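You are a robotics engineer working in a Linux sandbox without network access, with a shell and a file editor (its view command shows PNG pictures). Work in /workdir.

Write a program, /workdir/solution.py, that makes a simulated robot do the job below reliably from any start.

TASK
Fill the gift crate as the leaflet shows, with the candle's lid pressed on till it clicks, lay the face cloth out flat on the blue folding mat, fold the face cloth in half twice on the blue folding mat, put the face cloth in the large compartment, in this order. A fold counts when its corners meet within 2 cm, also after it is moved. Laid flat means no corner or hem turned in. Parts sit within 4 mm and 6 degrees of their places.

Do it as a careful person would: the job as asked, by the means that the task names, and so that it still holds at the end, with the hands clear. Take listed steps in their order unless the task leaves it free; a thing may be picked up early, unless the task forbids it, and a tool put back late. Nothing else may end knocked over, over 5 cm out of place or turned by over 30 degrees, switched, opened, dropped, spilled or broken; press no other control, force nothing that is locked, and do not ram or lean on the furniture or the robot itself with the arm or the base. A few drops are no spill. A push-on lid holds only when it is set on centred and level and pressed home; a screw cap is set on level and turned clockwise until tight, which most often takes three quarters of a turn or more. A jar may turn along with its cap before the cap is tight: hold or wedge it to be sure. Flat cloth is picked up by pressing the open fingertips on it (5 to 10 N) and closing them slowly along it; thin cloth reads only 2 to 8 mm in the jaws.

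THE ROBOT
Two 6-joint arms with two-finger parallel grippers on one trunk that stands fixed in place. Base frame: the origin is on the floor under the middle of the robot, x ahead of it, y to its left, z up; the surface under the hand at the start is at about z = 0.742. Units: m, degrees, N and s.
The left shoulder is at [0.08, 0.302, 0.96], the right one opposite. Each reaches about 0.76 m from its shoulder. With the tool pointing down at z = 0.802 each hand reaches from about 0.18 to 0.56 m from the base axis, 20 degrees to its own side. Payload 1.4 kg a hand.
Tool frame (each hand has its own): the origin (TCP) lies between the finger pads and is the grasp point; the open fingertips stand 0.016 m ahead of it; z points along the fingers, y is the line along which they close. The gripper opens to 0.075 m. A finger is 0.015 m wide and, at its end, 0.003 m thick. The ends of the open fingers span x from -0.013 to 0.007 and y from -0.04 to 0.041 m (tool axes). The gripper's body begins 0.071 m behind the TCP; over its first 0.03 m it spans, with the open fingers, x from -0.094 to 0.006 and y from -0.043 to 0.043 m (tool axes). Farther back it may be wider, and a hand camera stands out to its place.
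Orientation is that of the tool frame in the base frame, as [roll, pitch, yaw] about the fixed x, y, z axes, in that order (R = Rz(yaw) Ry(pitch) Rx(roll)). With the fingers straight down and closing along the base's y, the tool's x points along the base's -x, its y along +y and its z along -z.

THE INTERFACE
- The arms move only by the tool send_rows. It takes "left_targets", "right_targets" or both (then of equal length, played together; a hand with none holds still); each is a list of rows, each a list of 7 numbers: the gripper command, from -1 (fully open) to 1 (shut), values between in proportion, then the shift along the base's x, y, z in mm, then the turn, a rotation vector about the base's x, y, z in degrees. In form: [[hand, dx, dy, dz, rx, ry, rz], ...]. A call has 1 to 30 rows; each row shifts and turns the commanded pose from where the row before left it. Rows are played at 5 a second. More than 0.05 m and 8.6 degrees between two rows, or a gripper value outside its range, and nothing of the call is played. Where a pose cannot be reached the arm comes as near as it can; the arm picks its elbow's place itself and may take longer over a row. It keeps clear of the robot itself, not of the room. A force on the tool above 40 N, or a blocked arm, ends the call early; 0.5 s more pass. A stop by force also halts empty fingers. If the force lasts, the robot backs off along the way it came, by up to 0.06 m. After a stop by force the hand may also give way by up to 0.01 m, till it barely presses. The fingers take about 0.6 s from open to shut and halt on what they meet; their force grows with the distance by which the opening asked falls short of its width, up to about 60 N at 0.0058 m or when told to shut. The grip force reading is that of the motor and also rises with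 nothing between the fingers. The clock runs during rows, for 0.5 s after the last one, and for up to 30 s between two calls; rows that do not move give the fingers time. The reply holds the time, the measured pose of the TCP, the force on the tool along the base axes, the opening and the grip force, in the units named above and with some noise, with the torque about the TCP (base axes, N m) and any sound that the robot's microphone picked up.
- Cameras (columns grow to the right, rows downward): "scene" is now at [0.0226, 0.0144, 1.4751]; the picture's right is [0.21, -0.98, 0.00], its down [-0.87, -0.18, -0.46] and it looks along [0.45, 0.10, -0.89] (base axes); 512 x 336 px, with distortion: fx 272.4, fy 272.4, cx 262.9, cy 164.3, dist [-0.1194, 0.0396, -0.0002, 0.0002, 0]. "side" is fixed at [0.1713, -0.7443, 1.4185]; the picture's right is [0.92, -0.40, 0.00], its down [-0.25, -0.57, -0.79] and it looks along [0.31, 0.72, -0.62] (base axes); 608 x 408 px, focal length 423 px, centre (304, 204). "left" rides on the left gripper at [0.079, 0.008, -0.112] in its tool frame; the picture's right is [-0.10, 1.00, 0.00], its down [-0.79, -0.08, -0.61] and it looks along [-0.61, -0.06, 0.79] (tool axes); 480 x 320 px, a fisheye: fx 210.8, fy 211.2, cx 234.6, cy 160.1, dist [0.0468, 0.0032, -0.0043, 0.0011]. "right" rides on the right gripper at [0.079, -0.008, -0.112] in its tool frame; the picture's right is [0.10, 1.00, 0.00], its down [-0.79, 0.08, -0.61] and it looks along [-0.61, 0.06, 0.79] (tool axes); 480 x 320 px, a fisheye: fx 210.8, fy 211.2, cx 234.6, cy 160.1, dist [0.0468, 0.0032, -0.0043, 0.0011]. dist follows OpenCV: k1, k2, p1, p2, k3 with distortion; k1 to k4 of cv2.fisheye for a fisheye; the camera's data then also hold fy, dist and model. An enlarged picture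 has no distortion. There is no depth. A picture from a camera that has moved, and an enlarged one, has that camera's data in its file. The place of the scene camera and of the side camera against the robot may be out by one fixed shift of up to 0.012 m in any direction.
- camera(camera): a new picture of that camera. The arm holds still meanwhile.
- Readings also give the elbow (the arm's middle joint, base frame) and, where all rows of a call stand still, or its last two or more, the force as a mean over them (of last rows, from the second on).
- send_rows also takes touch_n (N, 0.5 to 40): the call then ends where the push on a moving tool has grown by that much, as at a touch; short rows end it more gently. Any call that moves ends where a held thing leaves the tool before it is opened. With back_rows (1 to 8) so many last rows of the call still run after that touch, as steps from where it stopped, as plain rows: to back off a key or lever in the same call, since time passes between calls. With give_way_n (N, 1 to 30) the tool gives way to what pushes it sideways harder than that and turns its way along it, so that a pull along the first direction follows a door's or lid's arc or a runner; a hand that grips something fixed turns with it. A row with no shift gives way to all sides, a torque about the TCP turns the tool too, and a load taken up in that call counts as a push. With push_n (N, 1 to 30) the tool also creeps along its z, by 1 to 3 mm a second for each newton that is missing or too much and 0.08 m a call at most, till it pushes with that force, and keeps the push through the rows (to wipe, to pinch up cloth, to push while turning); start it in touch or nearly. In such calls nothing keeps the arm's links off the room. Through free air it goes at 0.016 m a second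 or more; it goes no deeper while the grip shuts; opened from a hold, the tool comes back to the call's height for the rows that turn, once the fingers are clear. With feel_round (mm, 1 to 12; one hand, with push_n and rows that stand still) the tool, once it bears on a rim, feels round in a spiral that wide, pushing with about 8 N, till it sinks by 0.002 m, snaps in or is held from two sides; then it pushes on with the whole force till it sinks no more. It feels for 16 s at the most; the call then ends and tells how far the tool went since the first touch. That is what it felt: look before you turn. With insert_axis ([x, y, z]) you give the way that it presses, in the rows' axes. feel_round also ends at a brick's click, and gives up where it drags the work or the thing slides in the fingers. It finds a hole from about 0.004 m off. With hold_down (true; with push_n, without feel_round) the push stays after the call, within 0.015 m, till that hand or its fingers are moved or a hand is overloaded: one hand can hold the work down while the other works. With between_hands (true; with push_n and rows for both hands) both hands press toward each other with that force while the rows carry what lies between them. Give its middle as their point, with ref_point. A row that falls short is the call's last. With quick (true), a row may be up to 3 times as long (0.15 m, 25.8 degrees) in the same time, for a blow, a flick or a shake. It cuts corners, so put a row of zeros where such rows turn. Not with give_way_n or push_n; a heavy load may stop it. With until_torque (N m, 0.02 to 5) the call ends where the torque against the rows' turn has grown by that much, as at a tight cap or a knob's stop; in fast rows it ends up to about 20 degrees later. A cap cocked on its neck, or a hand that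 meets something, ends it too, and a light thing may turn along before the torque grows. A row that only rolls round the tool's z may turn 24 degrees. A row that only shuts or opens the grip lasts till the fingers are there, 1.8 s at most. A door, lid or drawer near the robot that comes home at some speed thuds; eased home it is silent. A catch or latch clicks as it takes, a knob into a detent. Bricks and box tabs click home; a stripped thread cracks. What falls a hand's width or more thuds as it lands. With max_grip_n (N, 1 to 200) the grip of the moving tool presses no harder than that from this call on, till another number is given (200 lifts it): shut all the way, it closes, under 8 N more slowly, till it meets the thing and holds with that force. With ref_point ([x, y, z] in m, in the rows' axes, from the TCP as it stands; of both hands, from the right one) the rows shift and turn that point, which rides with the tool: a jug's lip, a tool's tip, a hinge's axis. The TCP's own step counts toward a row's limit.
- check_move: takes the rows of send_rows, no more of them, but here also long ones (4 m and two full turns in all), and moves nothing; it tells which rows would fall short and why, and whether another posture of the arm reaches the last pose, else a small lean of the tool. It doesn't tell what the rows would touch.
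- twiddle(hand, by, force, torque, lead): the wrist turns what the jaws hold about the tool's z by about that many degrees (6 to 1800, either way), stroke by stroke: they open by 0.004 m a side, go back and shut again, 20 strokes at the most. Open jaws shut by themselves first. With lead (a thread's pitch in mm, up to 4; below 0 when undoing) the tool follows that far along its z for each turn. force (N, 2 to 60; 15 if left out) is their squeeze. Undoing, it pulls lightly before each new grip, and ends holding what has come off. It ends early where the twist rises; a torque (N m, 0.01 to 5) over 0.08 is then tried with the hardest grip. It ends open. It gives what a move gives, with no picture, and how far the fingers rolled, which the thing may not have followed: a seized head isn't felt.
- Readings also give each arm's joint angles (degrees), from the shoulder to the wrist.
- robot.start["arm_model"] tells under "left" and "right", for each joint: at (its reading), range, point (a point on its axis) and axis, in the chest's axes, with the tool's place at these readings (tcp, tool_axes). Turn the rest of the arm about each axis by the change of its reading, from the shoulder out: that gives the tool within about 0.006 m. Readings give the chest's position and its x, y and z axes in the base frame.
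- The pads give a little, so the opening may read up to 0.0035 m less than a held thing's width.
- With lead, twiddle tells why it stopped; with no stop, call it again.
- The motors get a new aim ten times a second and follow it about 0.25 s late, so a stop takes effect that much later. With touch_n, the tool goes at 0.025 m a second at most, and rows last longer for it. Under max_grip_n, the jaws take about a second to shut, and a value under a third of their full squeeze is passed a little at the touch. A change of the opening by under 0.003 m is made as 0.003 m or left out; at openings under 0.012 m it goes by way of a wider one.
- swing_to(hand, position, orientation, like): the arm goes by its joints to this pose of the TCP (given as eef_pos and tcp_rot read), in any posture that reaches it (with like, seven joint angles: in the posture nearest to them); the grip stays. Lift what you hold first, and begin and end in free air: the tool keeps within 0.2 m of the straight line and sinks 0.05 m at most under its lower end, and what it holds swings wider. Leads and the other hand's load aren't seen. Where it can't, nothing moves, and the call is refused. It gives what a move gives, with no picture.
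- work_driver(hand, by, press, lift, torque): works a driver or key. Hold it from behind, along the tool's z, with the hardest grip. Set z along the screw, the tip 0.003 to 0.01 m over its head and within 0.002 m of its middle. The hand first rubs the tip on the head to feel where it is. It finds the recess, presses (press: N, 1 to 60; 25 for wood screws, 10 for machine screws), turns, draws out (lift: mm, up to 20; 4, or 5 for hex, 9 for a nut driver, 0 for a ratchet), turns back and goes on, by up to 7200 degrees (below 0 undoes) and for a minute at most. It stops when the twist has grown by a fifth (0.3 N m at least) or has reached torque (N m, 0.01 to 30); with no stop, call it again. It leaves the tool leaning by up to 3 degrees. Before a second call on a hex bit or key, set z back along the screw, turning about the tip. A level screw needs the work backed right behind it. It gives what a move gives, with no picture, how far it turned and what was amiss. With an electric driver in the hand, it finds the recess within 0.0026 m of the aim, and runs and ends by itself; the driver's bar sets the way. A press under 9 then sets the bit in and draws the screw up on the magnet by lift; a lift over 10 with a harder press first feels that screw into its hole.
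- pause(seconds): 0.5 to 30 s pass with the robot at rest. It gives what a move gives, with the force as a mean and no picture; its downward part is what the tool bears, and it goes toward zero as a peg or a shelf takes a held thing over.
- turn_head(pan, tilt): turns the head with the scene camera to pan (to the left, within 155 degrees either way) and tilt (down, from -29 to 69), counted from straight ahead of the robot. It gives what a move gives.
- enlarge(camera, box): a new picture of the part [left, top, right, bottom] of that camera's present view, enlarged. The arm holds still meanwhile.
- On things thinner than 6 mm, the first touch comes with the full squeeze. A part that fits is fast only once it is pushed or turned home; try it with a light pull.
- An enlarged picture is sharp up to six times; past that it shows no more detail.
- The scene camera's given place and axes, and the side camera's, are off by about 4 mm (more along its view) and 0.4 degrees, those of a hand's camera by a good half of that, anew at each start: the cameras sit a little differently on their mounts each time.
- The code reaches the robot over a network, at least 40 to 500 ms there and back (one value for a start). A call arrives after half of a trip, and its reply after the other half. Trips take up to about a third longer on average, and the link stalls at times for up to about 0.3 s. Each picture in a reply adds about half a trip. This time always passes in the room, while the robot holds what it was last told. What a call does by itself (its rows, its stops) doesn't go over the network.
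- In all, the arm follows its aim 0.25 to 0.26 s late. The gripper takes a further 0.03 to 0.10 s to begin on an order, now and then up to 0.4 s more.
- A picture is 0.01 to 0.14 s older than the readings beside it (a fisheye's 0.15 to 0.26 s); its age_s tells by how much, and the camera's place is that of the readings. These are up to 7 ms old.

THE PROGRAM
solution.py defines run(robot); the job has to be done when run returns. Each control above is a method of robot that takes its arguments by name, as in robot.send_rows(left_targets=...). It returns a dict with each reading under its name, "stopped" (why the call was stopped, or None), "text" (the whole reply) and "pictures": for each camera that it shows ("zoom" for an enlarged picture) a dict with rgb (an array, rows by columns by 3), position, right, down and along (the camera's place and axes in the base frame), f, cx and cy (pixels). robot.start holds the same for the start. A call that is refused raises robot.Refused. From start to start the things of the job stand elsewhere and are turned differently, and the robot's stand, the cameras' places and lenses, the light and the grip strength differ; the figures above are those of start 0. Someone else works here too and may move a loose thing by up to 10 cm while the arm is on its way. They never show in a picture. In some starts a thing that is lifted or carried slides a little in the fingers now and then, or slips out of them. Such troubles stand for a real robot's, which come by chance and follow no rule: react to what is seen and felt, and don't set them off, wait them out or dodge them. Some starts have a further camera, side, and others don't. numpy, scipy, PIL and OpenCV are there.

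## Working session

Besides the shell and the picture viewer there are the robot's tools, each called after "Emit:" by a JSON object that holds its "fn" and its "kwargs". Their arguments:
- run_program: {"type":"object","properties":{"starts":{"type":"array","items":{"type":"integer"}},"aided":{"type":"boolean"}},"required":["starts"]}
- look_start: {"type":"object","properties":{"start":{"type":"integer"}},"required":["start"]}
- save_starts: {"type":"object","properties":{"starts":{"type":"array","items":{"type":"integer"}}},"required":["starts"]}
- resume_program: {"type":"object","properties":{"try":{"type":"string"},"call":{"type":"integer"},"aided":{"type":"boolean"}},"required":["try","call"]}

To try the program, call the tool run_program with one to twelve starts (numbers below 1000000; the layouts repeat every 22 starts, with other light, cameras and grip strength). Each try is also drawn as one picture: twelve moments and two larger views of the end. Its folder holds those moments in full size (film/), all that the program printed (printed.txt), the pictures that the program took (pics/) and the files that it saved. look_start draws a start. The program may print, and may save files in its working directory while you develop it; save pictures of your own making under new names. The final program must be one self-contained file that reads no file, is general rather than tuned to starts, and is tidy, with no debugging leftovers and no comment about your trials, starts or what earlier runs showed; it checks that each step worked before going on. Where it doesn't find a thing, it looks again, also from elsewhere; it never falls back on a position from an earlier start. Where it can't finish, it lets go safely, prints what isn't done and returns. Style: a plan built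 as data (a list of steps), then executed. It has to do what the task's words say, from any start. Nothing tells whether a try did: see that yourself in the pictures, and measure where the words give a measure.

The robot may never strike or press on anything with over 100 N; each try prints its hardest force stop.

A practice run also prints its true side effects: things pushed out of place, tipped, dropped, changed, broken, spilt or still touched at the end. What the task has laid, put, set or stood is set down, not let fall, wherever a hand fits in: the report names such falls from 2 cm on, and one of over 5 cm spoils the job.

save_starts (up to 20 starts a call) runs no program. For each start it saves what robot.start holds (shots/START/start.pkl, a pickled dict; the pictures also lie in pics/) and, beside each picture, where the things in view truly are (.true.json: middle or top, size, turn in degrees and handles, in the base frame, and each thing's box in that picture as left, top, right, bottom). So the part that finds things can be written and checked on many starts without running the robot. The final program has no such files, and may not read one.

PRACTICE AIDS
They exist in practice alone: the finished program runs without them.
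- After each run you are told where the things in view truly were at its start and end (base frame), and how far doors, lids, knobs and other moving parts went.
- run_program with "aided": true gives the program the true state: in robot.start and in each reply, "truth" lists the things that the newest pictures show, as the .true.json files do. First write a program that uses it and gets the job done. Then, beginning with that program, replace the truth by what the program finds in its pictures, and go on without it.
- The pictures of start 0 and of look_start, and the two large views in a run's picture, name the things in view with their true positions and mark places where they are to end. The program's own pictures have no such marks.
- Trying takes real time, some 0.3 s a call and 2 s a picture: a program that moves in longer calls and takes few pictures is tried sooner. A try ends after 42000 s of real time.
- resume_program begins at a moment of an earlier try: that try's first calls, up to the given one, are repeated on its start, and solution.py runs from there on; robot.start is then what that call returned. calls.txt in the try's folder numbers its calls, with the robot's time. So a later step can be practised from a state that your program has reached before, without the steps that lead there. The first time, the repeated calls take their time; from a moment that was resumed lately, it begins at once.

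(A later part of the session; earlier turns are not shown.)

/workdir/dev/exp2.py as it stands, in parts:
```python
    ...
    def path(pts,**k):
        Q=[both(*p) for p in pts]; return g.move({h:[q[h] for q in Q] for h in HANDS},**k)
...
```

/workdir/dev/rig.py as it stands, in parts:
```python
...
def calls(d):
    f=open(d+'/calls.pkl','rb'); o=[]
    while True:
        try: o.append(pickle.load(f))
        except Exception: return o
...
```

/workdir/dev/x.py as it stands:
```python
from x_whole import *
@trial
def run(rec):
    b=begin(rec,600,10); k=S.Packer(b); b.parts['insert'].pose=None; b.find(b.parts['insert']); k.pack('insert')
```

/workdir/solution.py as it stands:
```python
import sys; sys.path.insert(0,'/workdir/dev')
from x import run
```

Emit:
{"fn": "resume_program", "kwargs": {"try": "runs/055_start874", "call": 77, "aided": true}}

```text
start 874: the program ran to its end; ended at 626 s after 327 calls; force stops 0; side effects: none; picture: runs/056_start874/film.png
truly, at the start (base frame, m): crate divider middle [0.441, -0.536, 0.771], turned 16.0 degrees; cork insert middle [0.72, -0.48, 0.753], turned 91.0 degrees; shower gel bottle middle [0.628, 0.219, 0.781], turned 54.0 degrees; lotion bottle middle [0.685, 0.044, 0.781], turned 51.0 degrees; lip balm stick middle [0.568, 0.139, 0.774], turned 83.0 degrees; bath salts jar middle [0.55, 0.219, 0.771], turned 166.0 degrees; travel candle middle [0.668, 0.104, 0.762], turned -144.0 degrees; candle lid middle [0.722, 0.223, 0.746], turned 1.0 degrees; face cloth middle [0.352, 0.164, 0.761], its own corners [[0.389, 0.231, 0.747], [0.3, 0.182, 0.743], [0.311, 0.024, 0.744], [0.451, 0.208, 0.744]], 33% lying open; blue folding mat top [0.48, -0.085, 0.742], turned -90.0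 degrees; large compartment top [0.445, -0.38, 0.745], turned -90.0 degrees; gift crate middle [0.48, -0.38, 0.763], turned -90.0 degrees
truly, at the end (base frame, m): 
EXC  38, in g
    r=f(self,*a,**k)
  File "/workdir/src/g_crate.py", line 64, in pack
    raise trouble or Failed(f"the {name} does not sit in its place")
sol.Failed: the insert does not sit in its place
```

```bash
cd /workdir; cp dev/fallback_052.py solution.py; grep -v "q 0.[0-6]" runs/056_start874/log.txt | cut -c1-190 | head -50
```

```text
[44 113s] restored (58.0, '/workdir/runs/055_start874/state_44.pkl')
[44 113s]  FIND insert
[51 113s]    track insert q 0.90 moved [ 5.2 -2.5 -5.6] 0.2° err [-12.9 147.4  -3. ] yaw 6.2 lean 179.8/0
[51 113s]    track insert q 0.90 moved [ 5.2 -2.5 -5.6] 0.2° err [-12.9 147.4  -3. ] yaw 6.2 lean 179.8/0
[51 113s]    track insert q 0.89 moved [ 2.8 -1.4 -3.1] 0.0° err [-13.1 147.5  -2.8] yaw 6.2 lean 179.8/0
[51 113s]    track insert q 0.90 moved [ 2.8 -1.4 -3.1] 0.0° err [-13.1 147.5  -2.8] yaw 6.2 lean 179.8/0
[51 113s]    track insert q 0.90 moved [ 5.  -3.8 -7.4] 4.4° err [-14.5 148.2  -1.2] yaw 6.4 lean 179.8/0
[51 113s]    track insert q 0.90 moved [ 4.9 -3.8 -7.2] 4.3° err [-14.5 148.2  -1.3] yaw 6.4 lean 179.8/0
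[51 113s]    track insert q 0.90 moved [ 5.2 -4.3 -7.9] 4.9° err [-14.7 148.3  -1. ] yaw 6.4 lean 179.8/0
[51 113s]    track insert q 0.89 moved [ 2.4 -5.1 -4.1] 2.0° err [-13.5 147.7  -2.4] yaw 6.3 lean 179.8/0
[51 113s]    track insert q 0.90 moved [ 3.6 -6.5 -6.2] 3.8° err [-14.2 148.1  -1.5] yaw 6.4 lean 179.8/0
[51 113s]    track insert q 0.89 moved [ 4.3  1.3 -4.3] 2.1° err [-13.4 147.7  -2.5] yaw 6.3 lean 179.8/0
[51 113s]    track insert q 0.89 moved [ 1.  -0.5 -1.1] 0.4° err [-14.8 148.4  -0.9] yaw 6.4 lean 179.8/0
[51 113s]    track insert q 0.89 moved [ 1.  -0.5 -1.1] 0.1° err [-14.9 148.4  -0.8] yaw 6.4 lean 179.8/0
[51 113s]    track insert q 0.89 moved [ 1.  -0.5 -1.1] 0.1° err [-14.9 148.4  -0.8] yaw 6.4 lean 179.8/0
[51 113s]    track insert q 0.89 moved [ 1.  -0.5 -1.1] 0.0° err [-14.9 148.4  -0.8] yaw 6.4 lean 179.8/0
[51 113s]    track insert q 0.90 moved [ 0.5 -0.2 -0.6] 0.1° err [-14.3 148.1  -1.4] yaw 6.4 lean 179.8/0
[51 113s]    track insert q 0.90 moved [ 0.5 -0.2 -0.6] 0.1° err [-14.3 148.1  -1.4] yaw 6.4 lean 179.8/0
[52 113s]    track insert q 0.90 moved [ 5.3 -2.5 -5.6] 0.2° err [-13.  147.5  -3. ] yaw 6.2 lean 179.8/0
[52 113s]    track insert q 0.90 moved [ 5.3 -2.5 -5.6] 0.2° err [-13.  147.5  -3. ] yaw 6.2 lean 179.8/0
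[52 113s]    track insert q 0.90 moved [ 2.8 -1.4 -3.1] 0.0° err [-13.1 147.5  -2.8] yaw 6.2 lean 179.8/0
[52 113s]    track insert q 0.90 moved [ 2.8 -1.4 -3.1] 0.0° err [-13.1 147.5  -2.8] yaw 6.2 lean 179.8/0
[52 113s]    track insert q 0.90 moved [ 5.1 -4.1 -7.6] 4.7° err [-14.6 148.3  -1.1] yaw 6.4 lean 179.8/0
[52 113s]    track insert q 0.91 moved [ 5.  -3.9 -7.4] 4.4° err [-14.5 148.2  -1.2] yaw 6.4 lean 179.8/0
[52 113s]    track insert q 0.90 moved [  6.3  -5.5 -10. ] 7.0° err [-15.4 148.7  -0.2] yaw 6.5 lean 179.7/0
[52 113s]    track insert q 0.90 moved [ 2.5 -5.2 -4.3] 2.1° err [-13.6 147.8  -2.3] yaw 6.3 lean 179.8/0
[52 113s]    track insert q 0.90 moved [ 2.4 -5.  -3.9] 1.9° err [-13.5 147.7  -2.4] yaw 6.3 lean 179.8/0
[52 113s]    track insert q 0.90 moved [ 1.  -0.5 -1.1] 0.1° err [-14.9 148.4  -0.8] yaw 6.4 lean 179.8/0
[52 113s]    track insert q 0.90 moved [ 1.  -0.5 -1.1] 0.1° err [-14.9 148.4  -0.8] yaw 6.4 lean 179.8/0
[52 113s]    track insert q 0.90 moved [ 1.  -0.5 -1.1] 0.4° err [-14.8 148.4  -0.9] yaw 6.4 lean 179.8/0
[52 113s]    track insert q 0.90 moved [ 1.  -0.5 -1.1] 0.4° err [-14.8 148.4  -0.9] yaw 6.4 lean 179.8/0
[52 113s]    track insert q 0.90 moved [ 0.5 -0.2 -0.6] 0.1° err [-14.4 148.1  -1.4] yaw 6.4 lean 179.8/0
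[52 113s]    track insert q 0.90 moved [ 0.5 -0.2 -0.6] 0.1° err [-14.4 148.1  -1.4] yaw 6.4 lean 179.8/0
[54 113s] PACK insert
[54 113s]  SLIDE insert right [59.6  5.   0.3] [ 0.74  0.03 -0.68] [  -0. -280.    0.] to [ 0.75  -0.564  0.765] 170
[55 134s]    travel r [ 0.686 -0.271  0.805] m 28.1 lag [-0.47  0.66  0.41 -2.92 -0.36 -0.97] o 0.0
[57 135s]    track insert q 0.90 moved [-1.1  1.7  0.6] 0.3° err [-15.5 149.8  -0.8] yaw 6.1 lean 179.7/0
[58 137s]    guide r z 0.7758 off [0.3 2.2 4.1] [-0.6 -0.5 -0.1] F [-5.  0.  4.] o 0.0
[59 142s]    guide r z 0.7638 off [-2.9  0.8 -0.7] [-0.6  0.7 -0.7] F [-6.  2.  1.] o 0.0
[60 145s]    guide r z 0.8108 off [-1.7  1.4  0.4] [-0.5  0.6 -0.6] F [ 4. -2. -2.] o 0.0
[60 145s]  FIND insert
[70 148s]    track insert q 0.91 moved [ 5.6 -3.  -5.8] 0.3° err [ 3.5 -0.9 -3.5] yaw -0.3 lean 179.8/180
[70 148s]    track insert q 0.91 moved [ 5.6 -3.1 -5.9] 0.3° err [ 3.6 -1.  -3.5] yaw -0.3 lean 179.8/180
[70 148s]    track insert q 0.91 moved [ 3.2 -1.9 -3.5] 0.0° err [ 3.3 -0.8 -3.2] yaw -0.3 lean 179.8/180
[70 148s]    track insert q 0.91 moved [ 3.2 -1.9 -3.5] 0.0° err [ 3.3 -0.8 -3.2] yaw -0.3 lean 179.8/180
[70 148s]    track insert q 0.91 moved [ 1.1 -0.7 -1.2] 0.4° err [ 1.3  0.4 -1. ] yaw -0.0 lean 179.8/180
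[70 148s]    track insert q 0.91 moved [ 1.1 -0.7 -1.2] 0.4° err [ 1.3  0.4 -1. ] yaw -0.0 lean 179.8/180
[70 148s]    track insert q 0.91 moved [ 0.5 -0.3 -0.6] 0.1° err [ 1.8  0.1 -1.6] yaw -0.1 lean 179.9/180
[70 148s]    track insert q 0.91 moved [ 0.5 -0.3 -0.6] 0.1° err [ 1.8  0.1 -1.6] yaw -0.1 lean 179.9/180
[73 148s]    track insert q 0.72 moved [-3.2 -3.1  0.2] 22.3° err [-249.4  -89.    38.2] yaw 89.8 lean 124.3/180
```

View /workdir/runs/056_start874/film.png

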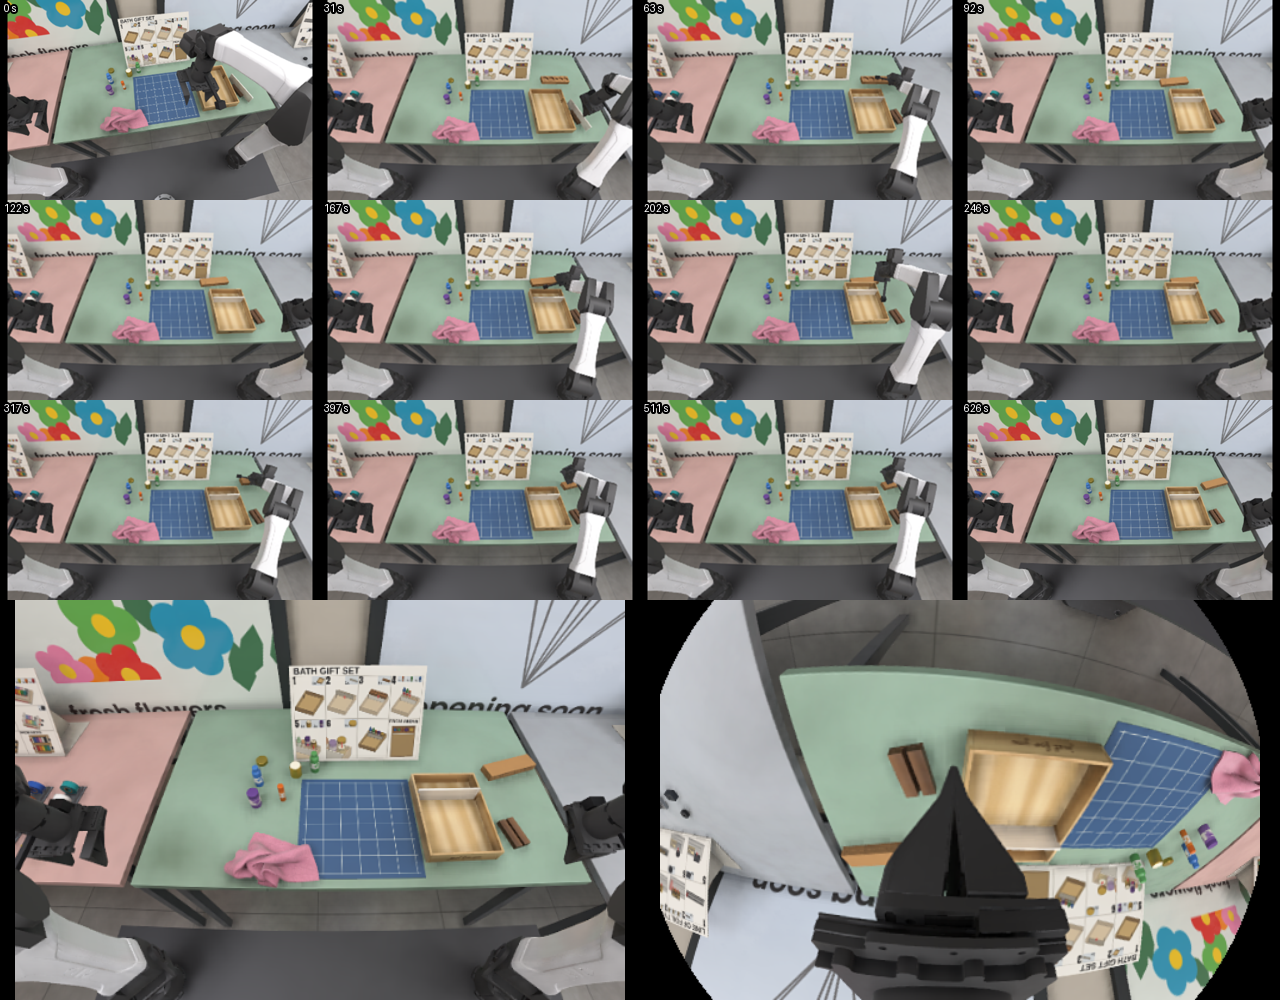

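```bash
cd /workdir; grep "SLIDE\|PRINT\|guide\|PICK\|STAND" runs/056_start874/log.txt | cut -c1-190 | head -70; python3 - <<'EOF'
import sys; sys.path.insert(0,'dev')
from rig import *
last=None
for n,k,r in calls('runs/056_start874'):
    for t in r.get('truth',[]):
        if t['name']=='cork insert':
            s=(np.round(t['centre'],3).tolist(),t['yaw'],t['tilt'])
            if s!=last: print(r['n'],s)
            last=s
EOF
```

```text
[54 113s]  SLIDE insert right [59.6  5.   0.3] [ 0.74  0.03 -0.68] [  -0. -280.    0.] to [ 0.75  -0.564  0.765] 170
[58 137s]    guide r z 0.7758 off [0.3 2.2 4.1] [-0.6 -0.5 -0.1] F [-5.  0.  4.] o 0.0
[59 142s]    guide r z 0.7638 off [-2.9  0.8 -0.7] [-0.6  0.7 -0.7] F [-6.  2.  1.] o 0.0
[60 145s]    guide r z 0.8108 off [-1.7  1.4  0.4] [-0.5  0.6 -0.6] F [ 4. -2. -2.] o 0.0
[73 148s]  SLIDE insert right [62.4 -6.  -0.2] [ 0.84 -0.21 -0.5 ] [60.6 35.   0. ] to [ 0.725 -0.389  0.764] -43
[77 171s]    guide r z 0.7728 off [0.  0.5 4.3] [ 0.7 -1.6  0.4] F [-4.  2.  5.] o 0.0
[78 173s]    guide r z 0.7607 off [-1.4  2.4 14.8] [ 2.3 -2.9  3.4] F [-13.  -9.  12.] o 0.0
[79 176s]    guide r z 0.8077 off [-2.6  2.4 -0.8] [ 0.6 -0.9  1.2] F [ 6. -2. -2.] o 0.0
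[92 179s]  SLIDE insert right [ 62.  -10.3  10.6] [ 0.7  -0.13 -0.71] [-121.2   70.     0. ] to [ 0.512 -0.317  0.831] -172
[95 204s]    guide r z 0.8649 off [-3.3  1.3 -2.9] [0.4 0.7 0.3] F [ 0. -1.  2.] o 0.0
[96 207s]    guide r z 0.8529 off [-2.7  2.4 -1.2] [0.7 0.7 0.2] F [ 2. -1. -0.] o 0.0
[97 210s]    guide r z 0.8999 off [0.7 1.7 1.6] [ 0.4 -0.5  0.5] F [ 0.  1. -2.] o 0.0
[111 212s]  STAND_UP
[111 212s]  PICK insert right hd -89 tilt -1 -> hd 0 tilt -0 tip [-54. -22.  13.] w 0.026000000000000002 final False
[114 236s]    guide r z 0.7906 off [ 6.5  2.2 10.7] [ 0.5 -3.3  0.5] F [-2. -0.  8.] o 0.0384
[114 236s] PRINT insert: the hand did not get to the insert
[129 242s] PRINT insert: there is no way to take the insert as it lies
[144 248s]  SLIDE crate right [-107.1    0.2   30. ] [ 0.26 -0.04 -0.97] [-42.   0.   0.] to [ 0.487 -0.361  0.738] 1
[147 266s]    guide r z 0.7835 off [-1.4  1.2 -0.6] [0.6 0.5 0. ] F [-0.  0.  0.] o 0.0
[148 268s]    guide r z 0.7835 off [15.9  0.1  3.5] [ 0.5 -3.8  0.1] F [5. 1. 1.] o 0.0
[149 271s]    guide r z 0.8185 off [1.7 0.3 0.5] [ 0.3 -0.1 -0. ] F [-0. -1. -1.] o 0.0
[151 273s] PRINT insert: there is no way to take the insert as it lies
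[158 279s]  SLIDE insert right [-59.4  -3.6  -0.6] [ 0.64 -0.05 -0.77] [  -0. -210.    0.] to [ 0.735 -0.6    0.765] -48
[161 289s]    guide r z 0.7772 off [1.3 0.7 2.1] [-0.1 -0.2  0.1] F [-0.  0.  3.] o 0.0
[162 294s]    guide r z 0.7652 off [ 9.3  0.5 11.3] [-0.9 -2.7  0.9] F [-4.  2.  4.] o 0.0
[163 296s]    guide r z 0.8122 off [0.8 0.7 0.1] [-0.2 -0.2 -0.3] F [-0. -0. -2.] o 0.0
[175 299s]  SLIDE insert right [57.3  5.3  0.2] [ 0.74 -0.29 -0.61] [-140.    0.    0.] to [ 0.62  -0.58   0.764] 157
[178 319s]    guide r z 0.7724 off [ 1.5 -0.4  2.6] [-0.1 -0.9 -0. ] F [-5.  2.  2.] o 0.0
[179 322s]    guide r z 0.7604 off [-1.9  0.8 -3.1] [ 0.4  0.4 -0. ] F [ 2. -1. -2.] o 0.0
[180 324s]    guide r z 0.8074 off [ 0.1  0.3 -0.2] [-0.2 -0.5 -0. ] F [ 2. -2. -1.] o 0.0
[191 329s]  SLIDE insert right [-56.5  -4.3  -0.2] [ 0.71 -0.3  -0.64] [-140.    0.    0.] to [ 0.585 -0.574  0.764] -18
[194 346s]    guide r z 0.7764 off [ 1.7 -2.1  3.4] [-0.5 -0.8 -0.1] F [-3. -1.  2.] o 0.0
[195 349s]    guide r z 0.7644 off [-1.6  1.3 -1.5] [ 0.4  0.6 -0.1] F [ 1. -1. -2.] o 0.0
[196 351s]    guide r z 0.8114 off [ 1.2 -1.5  1.3] [-0.1 -0.5 -0.3] F [-1.  0. -3.] o 0.0
[207 354s]  SLIDE insert right [-56.7  -4.    0.5] [ 0.68 -0.29 -0.68] [-140.    0.    0.] to [ 0.586 -0.576  0.762] -18
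[210 370s]    guide r z 0.7754 off [ 3.9 -2.1  4.5] [-0.6 -1.1 -0.2] F [-3.  1.  4.] o 0.0
[211 374s]    guide r z 0.7634 off [-0.8  1.7 -2.7] [0.3 0.3 0.1] F [ 3. -1. -2.] o 0.0
[212 376s]    guide r z 0.8104 off [ 1.2 -0.3 -0.1] [-0.1 -0.4 -0.1] F [-0. -1. -1.] o 0.0
[224 379s]  SLIDE insert right [56.5  4.3  0.2] [ 0.71 -0.3  -0.64] [-140.    0.    0.] to [ 0.584 -0.575  0.764] 162
[227 399s]    guide r z 0.7756 off [ 3.9 -1.7  3.8] [-0.6 -1.3  0. ] F [-4.  1.  4.] o 0.0
[228 402s]    guide r z 0.7636 off [ 0.2  1.4 -3.3] [ 0.3  0.6 -0.1] F [ 2. -1. -1.] o 0.0
[229 405s]    guide r z 0.8106 off [ 1.7 -0.4  0.7] [-0.1 -0.4 -0.2] F [ 1.  0. -2.] o 0.0
[241 408s]  SLIDE insert right [56.4  4.3 -0.4] [ 0.71 -0.3  -0.64] [-140.    0.    0.] to [ 0.586 -0.576  0.762] 162
[244 428s]    guide r z 0.7764 off [ 3.4 -1.7  3.4] [-0.5 -1.2  0.1] F [-3.  1.  3.] o 0.0
[245 431s]    guide r z 0.7644 off [-0.2  0.8 -2.6] [0.3 0.4 0. ] F [ 3.  0. -2.] o 0.0
[246 434s]    guide r z 0.8114 off [ 1.6 -0.1  0.3] [-0.  -0.5 -0.3] F [ 1. -1. -2.] o 0.0
[258 436s]  SLIDE insert right [56.5  4.3  0.2] [ 0.71 -0.3  -0.64] [-140.    0.    0.] to [ 0.584 -0.575  0.764] 162
[261 456s]    guide r z 0.7757 off [ 3.7 -1.3  4.1] [-0.5 -0.9  0.1] F [0. 0. 2.] o 0.0
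[262 460s]    guide r z 0.7637 off [-0.1  1.3 -2.4] [ 0.1  0.5 -0.2] F [ 3. -1. -2.] o 0.0
[263 462s]    guide r z 0.8107 off [ 1.6  0.1 -0.2] [ 0.1 -0.5 -0.3] F [ 0.  1. -2.] o 0.0
[275 465s]  SLIDE insert right [56.4  4.3 -0.4] [ 0.71 -0.3  -0.64] [-140.    0.    0.] to [ 0.586 -0.577  0.762] 162
[278 485s]    guide r z 0.7759 off [ 3.4 -1.4  3.9] [-0.6 -1.2 -0.1] F [-2.  1.  3.] o 0.0
[279 488s]    guide r z 0.7639 off [ 0.3  0.7 -3.1] [0.3 0.2 0.1] F [ 2. -0. -2.] o 0.0
[280 490s]    guide r z 0.8109 off [ 1.9 -0.6 -1. ] [ 0.1 -0.5 -0. ] F [ 0. -1. -2.] o 0.0
[292 493s]  SLIDE insert right [-56.5  -4.3  -0.2] [ 0.71 -0.3  -0.64] [-140.    0.    0.] to [ 0.584 -0.575  0.764] -18
[295 513s]    guide r z 0.7760 off [ 4.  -1.2  4.1] [-0.2 -1.   0.2] F [-1.  0.  1.] o 0.0
[296 516s]    guide r z 0.7640 off [ 0.4  1.  -4.1] [0.2 0.5 0. ] F [ 3. -0. -2.] o 0.0
[297 519s]    guide r z 0.8110 off [ 2.   0.1 -0.8] [ 0.  -0.4 -0.1] F [ 2. -1. -2.] o 0.0
[308 521s]  SLIDE insert right [-56.7  -4.    0.5] [ 0.68 -0.29 -0.68] [-140.    0.    0.] to [ 0.586 -0.577  0.762] -18
[311 537s]    guide r z 0.7751 off [ 5.1 -1.8  5. ] [-0.3 -1.4 -0. ] F [-4.  1.  3.] o 0.0
[311 537s] PRINT insert: the hand did not get to the insert
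[320 544s]  SLIDE insert right [-56.7  -4.    0.8] [ 0.68 -0.29 -0.68] [-140.    0.    0.] to [ 0.587 -0.577  0.762] -19
[323 553s]    guide r z 0.7748 off [ 3.8 -1.9  5.6] [-0.4 -1.1 -0.3] F [-5.  1.  2.] o 0.0
[324 556s]    guide r z 0.7628 off [ 0.1  1.4 -3.8] [0.4 0.2 0.1] F [ 3. -2. -2.] o 0.0
[325 559s]    guide r z 0.8098 off [ 0.8  0.9 -2.7] [ 0.1 -0.2 -0.2] F [-1. -0. -2.] o 0.0
[337 561s]  SLIDE insert right [-56.5  -4.3  -0.2] [ 0.71 -0.3  -0.64] [-140.    0.    0.] to [ 0.584 -0.575  0.764] -18
[340 580s]    guide r z 0.7761 off [ 3.7 -0.9  4.3] [-0.2 -0.8  0.1] F [0. 0. 2.] o 0.0
[341 584s]    guide r z 0.7641 off [ 0.2  2.5 -3.4] [0.3 0.3 0.1] F [ 2. -1. -2.] o 0.0
[342 586s]    guide r z 0.8111 off [ 0.   0.6 -3.1] [ 0.3 -0.2 -0.2] F [ 0. -0. -2.] o 0.0
[354 588s]  SLIDE insert right [-56.7  -3.9   0.5] [ 0.68 -0.29 -0.68] [-140.    0.    0.] to [ 0.586 -0.577  0.762] -18
58 ([0.705, -0.332, 0.753], 97.0, 180)
59 ([0.706, -0.404, 0.753], 98.0, 180)
78 ([0.708, -0.404, 0.753], 96.0, 180)
161 ([0.709, -0.404, 0.753], 96.0, 180)
162 ([0.717, -0.615, 0.753], 95.0, 180)
179 ([0.691, -0.611, 0.753], 106.0, 180)
228 ([0.69, -0.611, 0.753], 106.0, 180)
244 ([0.691, -0.612, 0.753], 106.0, 180)
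245 ([0.69, -0.612, 0.753], 106.0, 180)
261 ([0.691, -0.612, 0.753], 106.0, 180)
262 ([0.69, -0.612, 0.753], 106.0, 180)
278 ([0.691, -0.612, 0.753], 106.0, 180)
279 ([0.69, -0.612, 0.753], 106.0, 180)
295 ([0.691, -0.612, 0.753], 106.0, 180)
341 ([0.69, -0.612, 0.753], 107.0, 180)
```

```bash
cd /workdir; awk '/^\[79 /,/^\[92 .*SLIDE/' runs/056_start874/log.txt | grep -v "q 0.[0-4]" | cut -c1-150 | awk '{k=$1 $6 $(NF)} k!=p{print} {p=k}' | head -50; sed -n 200,330p src/c_parts.py
```

```text
[79 176s]    guide r z 0.8077 off [-2.6  2.4 -0.8] [ 0.6 -0.9  1.2] F [ 6. -2. -2.] o 0.0
[79 176s]  FIND insert
[82 179s]    track insert q 0.54 moved [ 2.4  1.5 -0.6] 1.4° err [ 2.3 -0.2 -2.3] yaw 0.5 lean 179.7/180
[89 179s]    track insert q 0.57 moved [ 2.9 -1.5 -2.7] 0.6° err [-0.3  1.   0.2] yaw 0.9 lean 179.4/180
[89 179s]    track insert q 0.57 moved [ 3.  -1.6 -2.8] 0.5° err [-0.2  0.9  0.1] yaw 0.8 lean 179.5/180
[89 179s]    track insert q 0.56 moved [ 0.1 -0.1 -0.2] 0.2° err [-0.5  1.1  0.4] yaw 0.9 lean 179.4/180
[89 179s]    track insert q 0.57 moved [ 0.2 -0.1 -0.2] 0.2° err [-0.5  1.1  0.4] yaw 0.9 lean 179.4/180
[89 179s]    track insert q 0.56 moved [ 0.1 -0.1 -0.1] 0.0° err [-0.4  1.   0.3] yaw 0.9 lean 179.4/180
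[91 179s]    track insert q 0.54 moved [ 4.5 -4.2 -3.7] 1.6° err [-0.1  0.7 -0.1] yaw 0.7 lean 179.6/180
[91 179s]    track insert q 0.54 moved [ 4.8 -4.4 -4. ] 1.5° err [ 0.2  0.5 -0.4] yaw 0.6 lean 179.8/180
[91 179s]    track insert q 0.54 moved [ 1.1 -0.6 -1.2] 0.1° err [ 0.4  0.4 -0.6] yaw 0.6 lean 179.7/180
[91 179s]    track insert q 0.54 moved [ 0.2 -0.2 -0.3] 0.2° err [-0.3  0.8  0.1] yaw 0.7 lean 179.6/180
[92 179s]    track insert q 0.58 moved [-13.4  20.6  -2.2] 17.2° err [-88.2  68.4  50.6] yaw -2.8 lean 73.2/180
[92 179s]    track insert q 0.53 moved [-11.2   4.6  -5.3] 23.9° err [-72.9  44.5  32.5] yaw -13.2 lean 127.7/180
[92 179s]    track insert q 0.55 moved [1.4 5.2 2.4] 5.4° err [-60.8  58.5  22.2] yaw -2.0 lean 68.0/180
[92 179s]    track insert q 0.68 moved [ 1.2  0.9 -3.5] 2.6° err [-103.2   64.4   66.2] yaw -15.0 lean 127.7/180
[92 179s]    track insert q 0.50 moved [-1.2 -0.4  1.6] 0.4° err [-64.2  36.   26.3] yaw -10.0 lean 68.3/180
[92 179s]    track insert q 0.51 moved [ 1.1  0.5 -1.7] 0.4° err [-64.5  40.1  27. ] yaw 2.3 lean 67.7/180
[92 179s]    track insert q 0.66 moved [ 0.8 -1.1 -1. ] 0.1° err [-106.8   65.9   70.3] yaw -15.0 lean 127.8/180
[92 179s]    track insert q 0.56 moved [-0.2  0.   0.3] 0.0° err [-60.4  58.1  21.7] yaw -2.0 lean 68.0/180
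[92 179s]    track insert q 0.52 moved [ 0.2 -0.2 -0.2] 0.7° err [-66.1  40.9  28.8] yaw 2.7 lean 67.7/180
[92 179s]    track insert q 0.66 moved [ 0.5 -0.2 -0.6] 0.0° err [-106.3   65.7   69.7] yaw -15.0 lean 127.8/180
[92 179s]  SLIDE insert right [ 62.  -10.3  10.6] [ 0.7  -0.13 -0.71] [-121.2   70.     0. ] to [ 0.512 -0.317  0.831] -172
    normal = tangent[:, ::-1] * (1, -1)
    per_shift = np.stack([dot(view.project(points + 1e-5 * e) - pixels, normal) / 1e-5 for e in np.eye(3)], 1)
    slope = np.c_[per_shift, np.cross(points - pose(part.middle), per_shift)]
    reach = int(min(3 * norm(slope @ spread).max(), 90)) + 5
    offsets = np.arange(-reach - 1, reach + 2)
    grid = (pixels[:, None] + offsets[:, None] * normal[:, None]).astype(np.float32)
    right, down = (cv2.remap(image, grid[..., 0], grid[..., 1], cv2.INTER_LINEAR) for image in view.gradients)
    strength, sideways = (norm(right * d[:, :1, None] + down * d[:, 1:, None]) for d in (normal, tangent))
    before, here, after = strength[:, :-2], strength[:, 1:-1], strength[:, 2:]
    peak = ((here > before) & (here >= after) & (here > view.grain) & (here > 2 * sideways[:, 1:-1])
            & (here > 0.45 * ndimage.maximum_filter1d(here, 9)))
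    places = offsets[1:-1] + (after - before) / (2 * np.maximum(2 * here - before - after, 1e-9))
    below = np.maximum.accumulate(np.where(peak, places, -1e3), 1) - offsets[1:-1]
    above = np.minimum.accumulate(np.where(peak, places, 1e3)[:, ::-1], 1)[:, ::-1] - offsets[1:-1]
    return slope, np.where(np.abs(below) < np.abs(above), below, above)


def best_twist(slope, gaps, spread):
    """Random search, coarse to fine, for the twist that brings most edges onto edges in the picture."""
    random = np.random.default_rng(0)
    rows = thin_out(np.arange(len(gaps)), 140)
    moves, reach, misses = (slope @ spread)[rows], gaps.shape[1] // 2, np.abs(gaps)
    best = np.zeros((1, 6))
    for size in (1.2, 0.5, 0.25, 0.12, 0.06):
        tries = np.r_[best, best[random.integers(len(best), size=900)] + size * random.normal(size=(900, 6))]
        at = np.clip(np.rint(tries @ moves.T).astype(int) + reach, 0, 2 * reach)
        tolerance = max(1.5, size * reach / 7)
        cost = np.minimum(misses[rows, at] / tolerance, 1).mean(1) + 0.004 * dot(tries, tries)
        best = tries[np.argsort(cost)[:15]]
    return spread @ best[0]


def track(view, part, guess, uncertainty, others=()):
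    """Fits the part's edges to the picture, starting from a guess with that covariance."""
    spread, twist = np.linalg.cholesky(uncertainty), np.zeros(6)
    others = [other for other in others if other is not part and other.pose is not None]
    for share, tolerance in ((1, 0), (0.3, 0), (0, 3.0), (0, 2.0), (0, 1.5), (0, 1.5)):
        slope, gaps = edge_profiles(view, part, guess, twist, others, spread * share)
        if slope is None:
            return Sighting(guess, 0.0, len(part.hull))
        if share:
            twist = twist + best_twist(slope, gaps, spread * share)
            continue
        gap = gaps[:, gaps.shape[1] // 2]
        blur = np.maximum(1, 0.00025 * norm(slope[:, :3]))
        weighted = slope.T * np.maximum(1 - (gap / (1.5 * tolerance * blur)) ** 2, 0) ** 2 / (1.5 * blur) ** 2
        prior = np.linalg.inv(uncertainty)
        twist = twist + np.linalg.solve(weighted @ slope + prior, weighted @ gap - prior @ twist)
    return Sighting(displaced(part, guess, twist), (np.abs(gap) < 1.3 * blur).sum() / (len(gap) + 10), len(gap))


# colours that may be mistaken for one another
LOOKALIKES = {"cork": ("wood",), "orange": ("wood", "cork"), "gold": ("wood", "cork", "gold"), "white": ("wood", "white")}


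def convex_mask(view, pixels):
    mask = np.zeros(view.rgb.shape[:2], np.uint8)
    return (cv2.fillConvexPoly(mask, cv2.convexHull(np.rint(pixels).astype(np.int32)), 1) if len(pixels) else mask) > 0


def resting_poses(part, fallen):
    """The ways in which the part may stand or lie on the table, with its middle over the origin."""
    if fallen:
        return [part.resting(UP * TABLE_Z, about(UP, yaw) @ about(EX, 90)) for yaw in range(0, 360, 12 if part.round else 8)]
    yaws = {"crate": range(-30, 31, 5), "divider": range(-90, 90, 6), "insert": range(-90, 90, 9)}
    return [level(UP * (TABLE_Z + HOLDER_FLOOR * (part.name == "divider")), yaw) for yaw in yaws.get(part.name, [0])]


def half_turns(part, pose, upright):
    """The pose, and the other poses that give the part about the same outline."""
    axes = {"crate": [], "divider": [], "lid": [], "insert": [UP, EX, EY]}.get(part.name, [EY])
    poses = [pose] + [displaced(part, pose, np.r_[0, 0, 0, np.pi * pose.R @ axis]) for axis in axes]
    return [pose for pose in poses if pose.lean < 45 or not upright]


def patches(view, part, others):
    """The pixels that have the part's colour and don't belong to another thing. The crate's wood shows by its shade of yellow."""
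    mask, yellow = view.mask(part.colour) & ~view.mask("table"), view.hsv[..., 0] - 12 * view.hsv[..., 2]
    for other in others:
        if other is not part and other.pose is not None and other.colour in LOOKALIKES.get(part.colour, ()):
            own = (yellow > 26.7) & (yellow < 41) if other.colour == "wood" and part.colour != "white" else True
            mask &= ~(convex_mask(view, view.project(other.pose(other.hull))) & own)
    return mask


def matches(view, part, others, fallen):
    """Poses on the table at which the part's outline fits a patch of its colour, each with a score."""
    mask, bright = patches(view, part, others), view.hsv[..., 2]
    table = convex_mask(view, pixels_of(shrink(view.mask("table") & (bright > np.percentile(bright, 90) / 2), 7)))
    stats, centres = cv2.connectedComponentsWithStats(grow(mask, 5).astype(np.uint8))[2:]
    for blob in 1 + np.argsort(-stats[1:, 4])[:12]:
        for rest in resting_poses(part, fallen):
            middle = rest(part.middle)
            spot = view.on_plane(centres[blob], middle[2])
            outline = view.project(rest(part.hull) + spot - middle) - centres[blob]
            outline = cv2.convexHull(np.rint(outline).astype(np.int32))
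            area, size = cv2.contourArea(outline), np.abs(outline).max() + 6
            if norm(spot[:2]) > 1.05 or area < 12 or stats[blob, 4] < 0.15 * area:
                break
            inside = cv2.fillConvexPoly(np.zeros((2 * size + 1,) * 2, np.uint8), outline + size, 1) > 0
            ring = grow(inside, 11) & ~inside
            kernel = (inside / inside.sum() - ring / ring.sum()).astype(np.float32)
            left, top, width, height = stats[blob, :4]
            window = np.pad(mask, size)[top:top + height + 2 * size, left:left + width + 2 * size]
            _, score, _, at = cv2.minMaxLoc(cv2.matchTemplate(window.astype(np.float32), kernel, cv2.TM_CCORR))
            spot = view.on_plane(np.add(at, (left, top)), middle[2])
            if score > 0.2 and view.lookup(table, view.project(at_height(spot, TABLE_Z))):
                yield score, rest.shifted(spot - middle)


def rough_poses(views, part, others, fallen):
    """The three best matches that differ from one another."""
    poses = []
    for _, pose in sorted((match for view in views for match in matches(view, part, others, fallen)), key=lambda match: -match[0]):
        if all(norm(pose(part.middle) - other(part.middle)) > 0.02 or abs(wrap(pose.angle_to(other), 180)) > 20 for other in poses):
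            poses.append(pose)
    return poses[:3]


def grounded(view, part, pose, others):
    """The pose moved along the line of sight till the part rests on the table or on other things."""
    core = pose(part.middle + 0.96 * (np.r_[part.hull, (part.hull + np.roll(part.hull, 1, 0)) / 2] - part.middle))
    ray = pose(part.middle) - view.pose.p
    shifts = (TABLE_Z + np.arange(0, 0.06, 0.001) - pose(part.hull)[:, 2].min())[:, None] * ray / ray[2]
    return pose.shifted(shifts[np.argmax(gaps_to(others, core + shifts[:, None], 0).min(1) > -0.001)])


def fit_patch(view, part, guess, others):
    """Fits a plain part, which may have fallen on other things at any slant, to its patch of colour and to its edges."""
    near = grow(convex_mask(view, view.project(guess(part.hull))), 61)
    pixels = pixels_of(grow(largest_blob(shrink(patches(view, part, []), 3) & near), 5))
```

```bash
cd /workdir; sed -n 330,420p src/c_parts.py; cat dev/show.py | head -30; python3 dev/show.py 056_start874 82 89 91 92 2>&1 | tail -3
```

```text
    pixels = pixels_of(grow(largest_blob(shrink(patches(view, part, []), 3) & near), 5))
    ways = np.array([direction(angle)[:2] for angle in range(0, 360, 10)]).T
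    patch, bounds = convex_mask(view, pixels), (pixels @ ways).max(0, initial=-1e3)

    def outlined(pose, leeway):
        def misfit(twist):
            return (view.project(displaced(part, pose, twist)(part.hull)) @ ways).max(0) - bounds
        return displaced(part, pose, solve(misfit, np.sqrt(np.diag(leeway)), spread=4.0))

    def tracked(pose, leeway, credit):
        sighting = track(view, part, pose, leeway, others)
        shape = convex_mask(view, view.project(part.edges(sighting.pose, view.pose.p, others)[0]))
        overlap = (shape & patch).sum() / ((shape | patch).sum() + 1)
        return Sighting(sighting.pose, credit + 0.3 * sighting.quality - 2 * (1 - overlap), 2 * len(part.hull))

    flat = guess.raised(CRATE_FLOOR * any(other.distance(guess(part.middle)) < 0 for other in others))
    sightings = [tracked(pose, doubt(6, 1, 0, 5), 0.7) for pose in (flat, outlined(flat, doubt(10, 0, 0, 10)))]
    for way in map(direction, range(0, 360, 60)):
        pose = displaced(part, guess, np.r_[0, 0, 0, np.radians(25) * way])
        for leeway in (doubt(10, 5, 10, 10), doubt(3, 0.5, 5, 5)):
            pose = grounded(view, part, outlined(pose, leeway), others)
        sightings.append(tracked(pose, doubt(2, 1, 3, 2), 0.63))
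    return best_of(sightings)


def fit_edges(view, part, guess, others):
    """Fits a part that has marks, and may have fallen on other things at any slant, by its edges alone."""
    ray = guess(part.middle) - view.pose.p
    propped = min(gaps_to(others, guess(part.hull) + rise * ray / ray[2], 0).min() for rise in (0, 0.04)) < 0.01
    starts = [(0.003, 0, 0), (0.04, 0, 0)] + [(0.025, 18, guess.yaw + way) for way in range(0, 360, 90)]
    poses = [displaced(part, pose, np.r_[rise * ray / ray[2], np.radians(slant) * direction(way)])
             for pose in half_turns(part, guess, False) for rise, slant, way in (starts if propped else starts[:1])]
    for shift, rise, lean, turn, kept in ((8, 4, 10, 6, 8), (4, 3, 6, 3, 4), (2, 1, 3, 2, 1)):
        leeway = doubt(shift, rise, lean if propped else 1, turn)
        sightings = sorted((track(view, part, pose, leeway, others) for pose in poses), key=lambda sighting: -sighting.evidence)[:kept]
        poses = [grounded(view, part, sighting.pose, others) for sighting in sightings]
    # the outline is the same any way up: the marks decide
    twins = [track(view, part, pose, doubt(1, 1, 1, 1), others) for pose in half_turns(part, sightings[0].pose, False)]
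    return max(twins, key=lambda twin: (twin.quality - 0.75 * sightings[0].quality) * twin.points)


def spot(view, part, others, fallen=False):
    """The best sighting of the part anywhere in the picture, standing or lying; or None."""
    sightings = [track(view, part, pose, doubt(6, 1, 0, 5 * part.shows_yaw(pose)), others)
                 for rough in rough_poses([view], part, others, fallen) for pose in half_turns(part, rough, not fallen)]
    sightings = [sighting for sighting in sightings if view.contains(view.project(sighting.pose(part.hull))).mean() > 0.85]
    for twin in (other for other in others if other.colour == part.colour and other is not part):
        sightings = [sighting for sighting in sightings if np.median(twin.distance(sighting.pose(part.hull))) > 0.015]
    return best_of(sightings)
# show.py rundir out cols scale calls(e.g. 5-20,33)
import sys; sys.path.insert(0,'/workdir/dev')
from rig import *
def sheet(ims,out,cols,w=512,h=340):
    M=np.zeros((h*((len(ims)+cols-1)//cols),w*cols,3),np.uint8)
    for k,(n,im) in enumerate(ims):
        s=min(w/im.shape[1],h/im.shape[0]); im=cv2.resize(im,(int(im.shape[1]*s),int(im.shape[0]*s)),interpolation=cv2.INTER_AREA if s<1 else cv2.INTER_CUBIC)
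        cv2.putText(im,str(n),(3,14),0,.5,(255,255,255),3);cv2.putText(im,str(n),(3,14),0,.5,(255,0,0),1)
        M[k//cols*h:k//cols*h+im.shape[0],k%cols*w:k%cols*w+im.shape[1]]=im
    cv2.imwrite(out,M[...,::-1])
if __name__=='__main__':
    cols=int(sys.argv[1]); sc=float(sys.argv[2]); ims=[]
    for a in sys.argv[3:]:
        d,sel=(a+':1-9999').split(':')[:2]; C=calls('/workdir/runs/'+d.replace('_','_start'))
        for part in sel.split(','):
            x=[int(v) for v in part.split('-')]
            for j,c in enumerate(C):
                i=c[2].get('n',j)
                if x[0]<=i<=x[-1]:
                    for k,p in unpack(c[2])['pictures'].items(): ims.append((f'{d} #{i}',p['rgb']))
    sheet(ims,'/workdir/view/a.png',cols,int(512*sc),int(340*sc)); print(len(ims))
  File "/workdir/dev/show.py", line 12, in <module>
    cols=int(sys.argv[1]); sc=float(sys.argv[2]); ims=[]
ValueError: invalid literal for int() with base 10: '056_start874'
```

```bash
cd /workdir; python3 dev/show.py 3 1 056_874:70,77,82,89,91,92
```

```text
5
```

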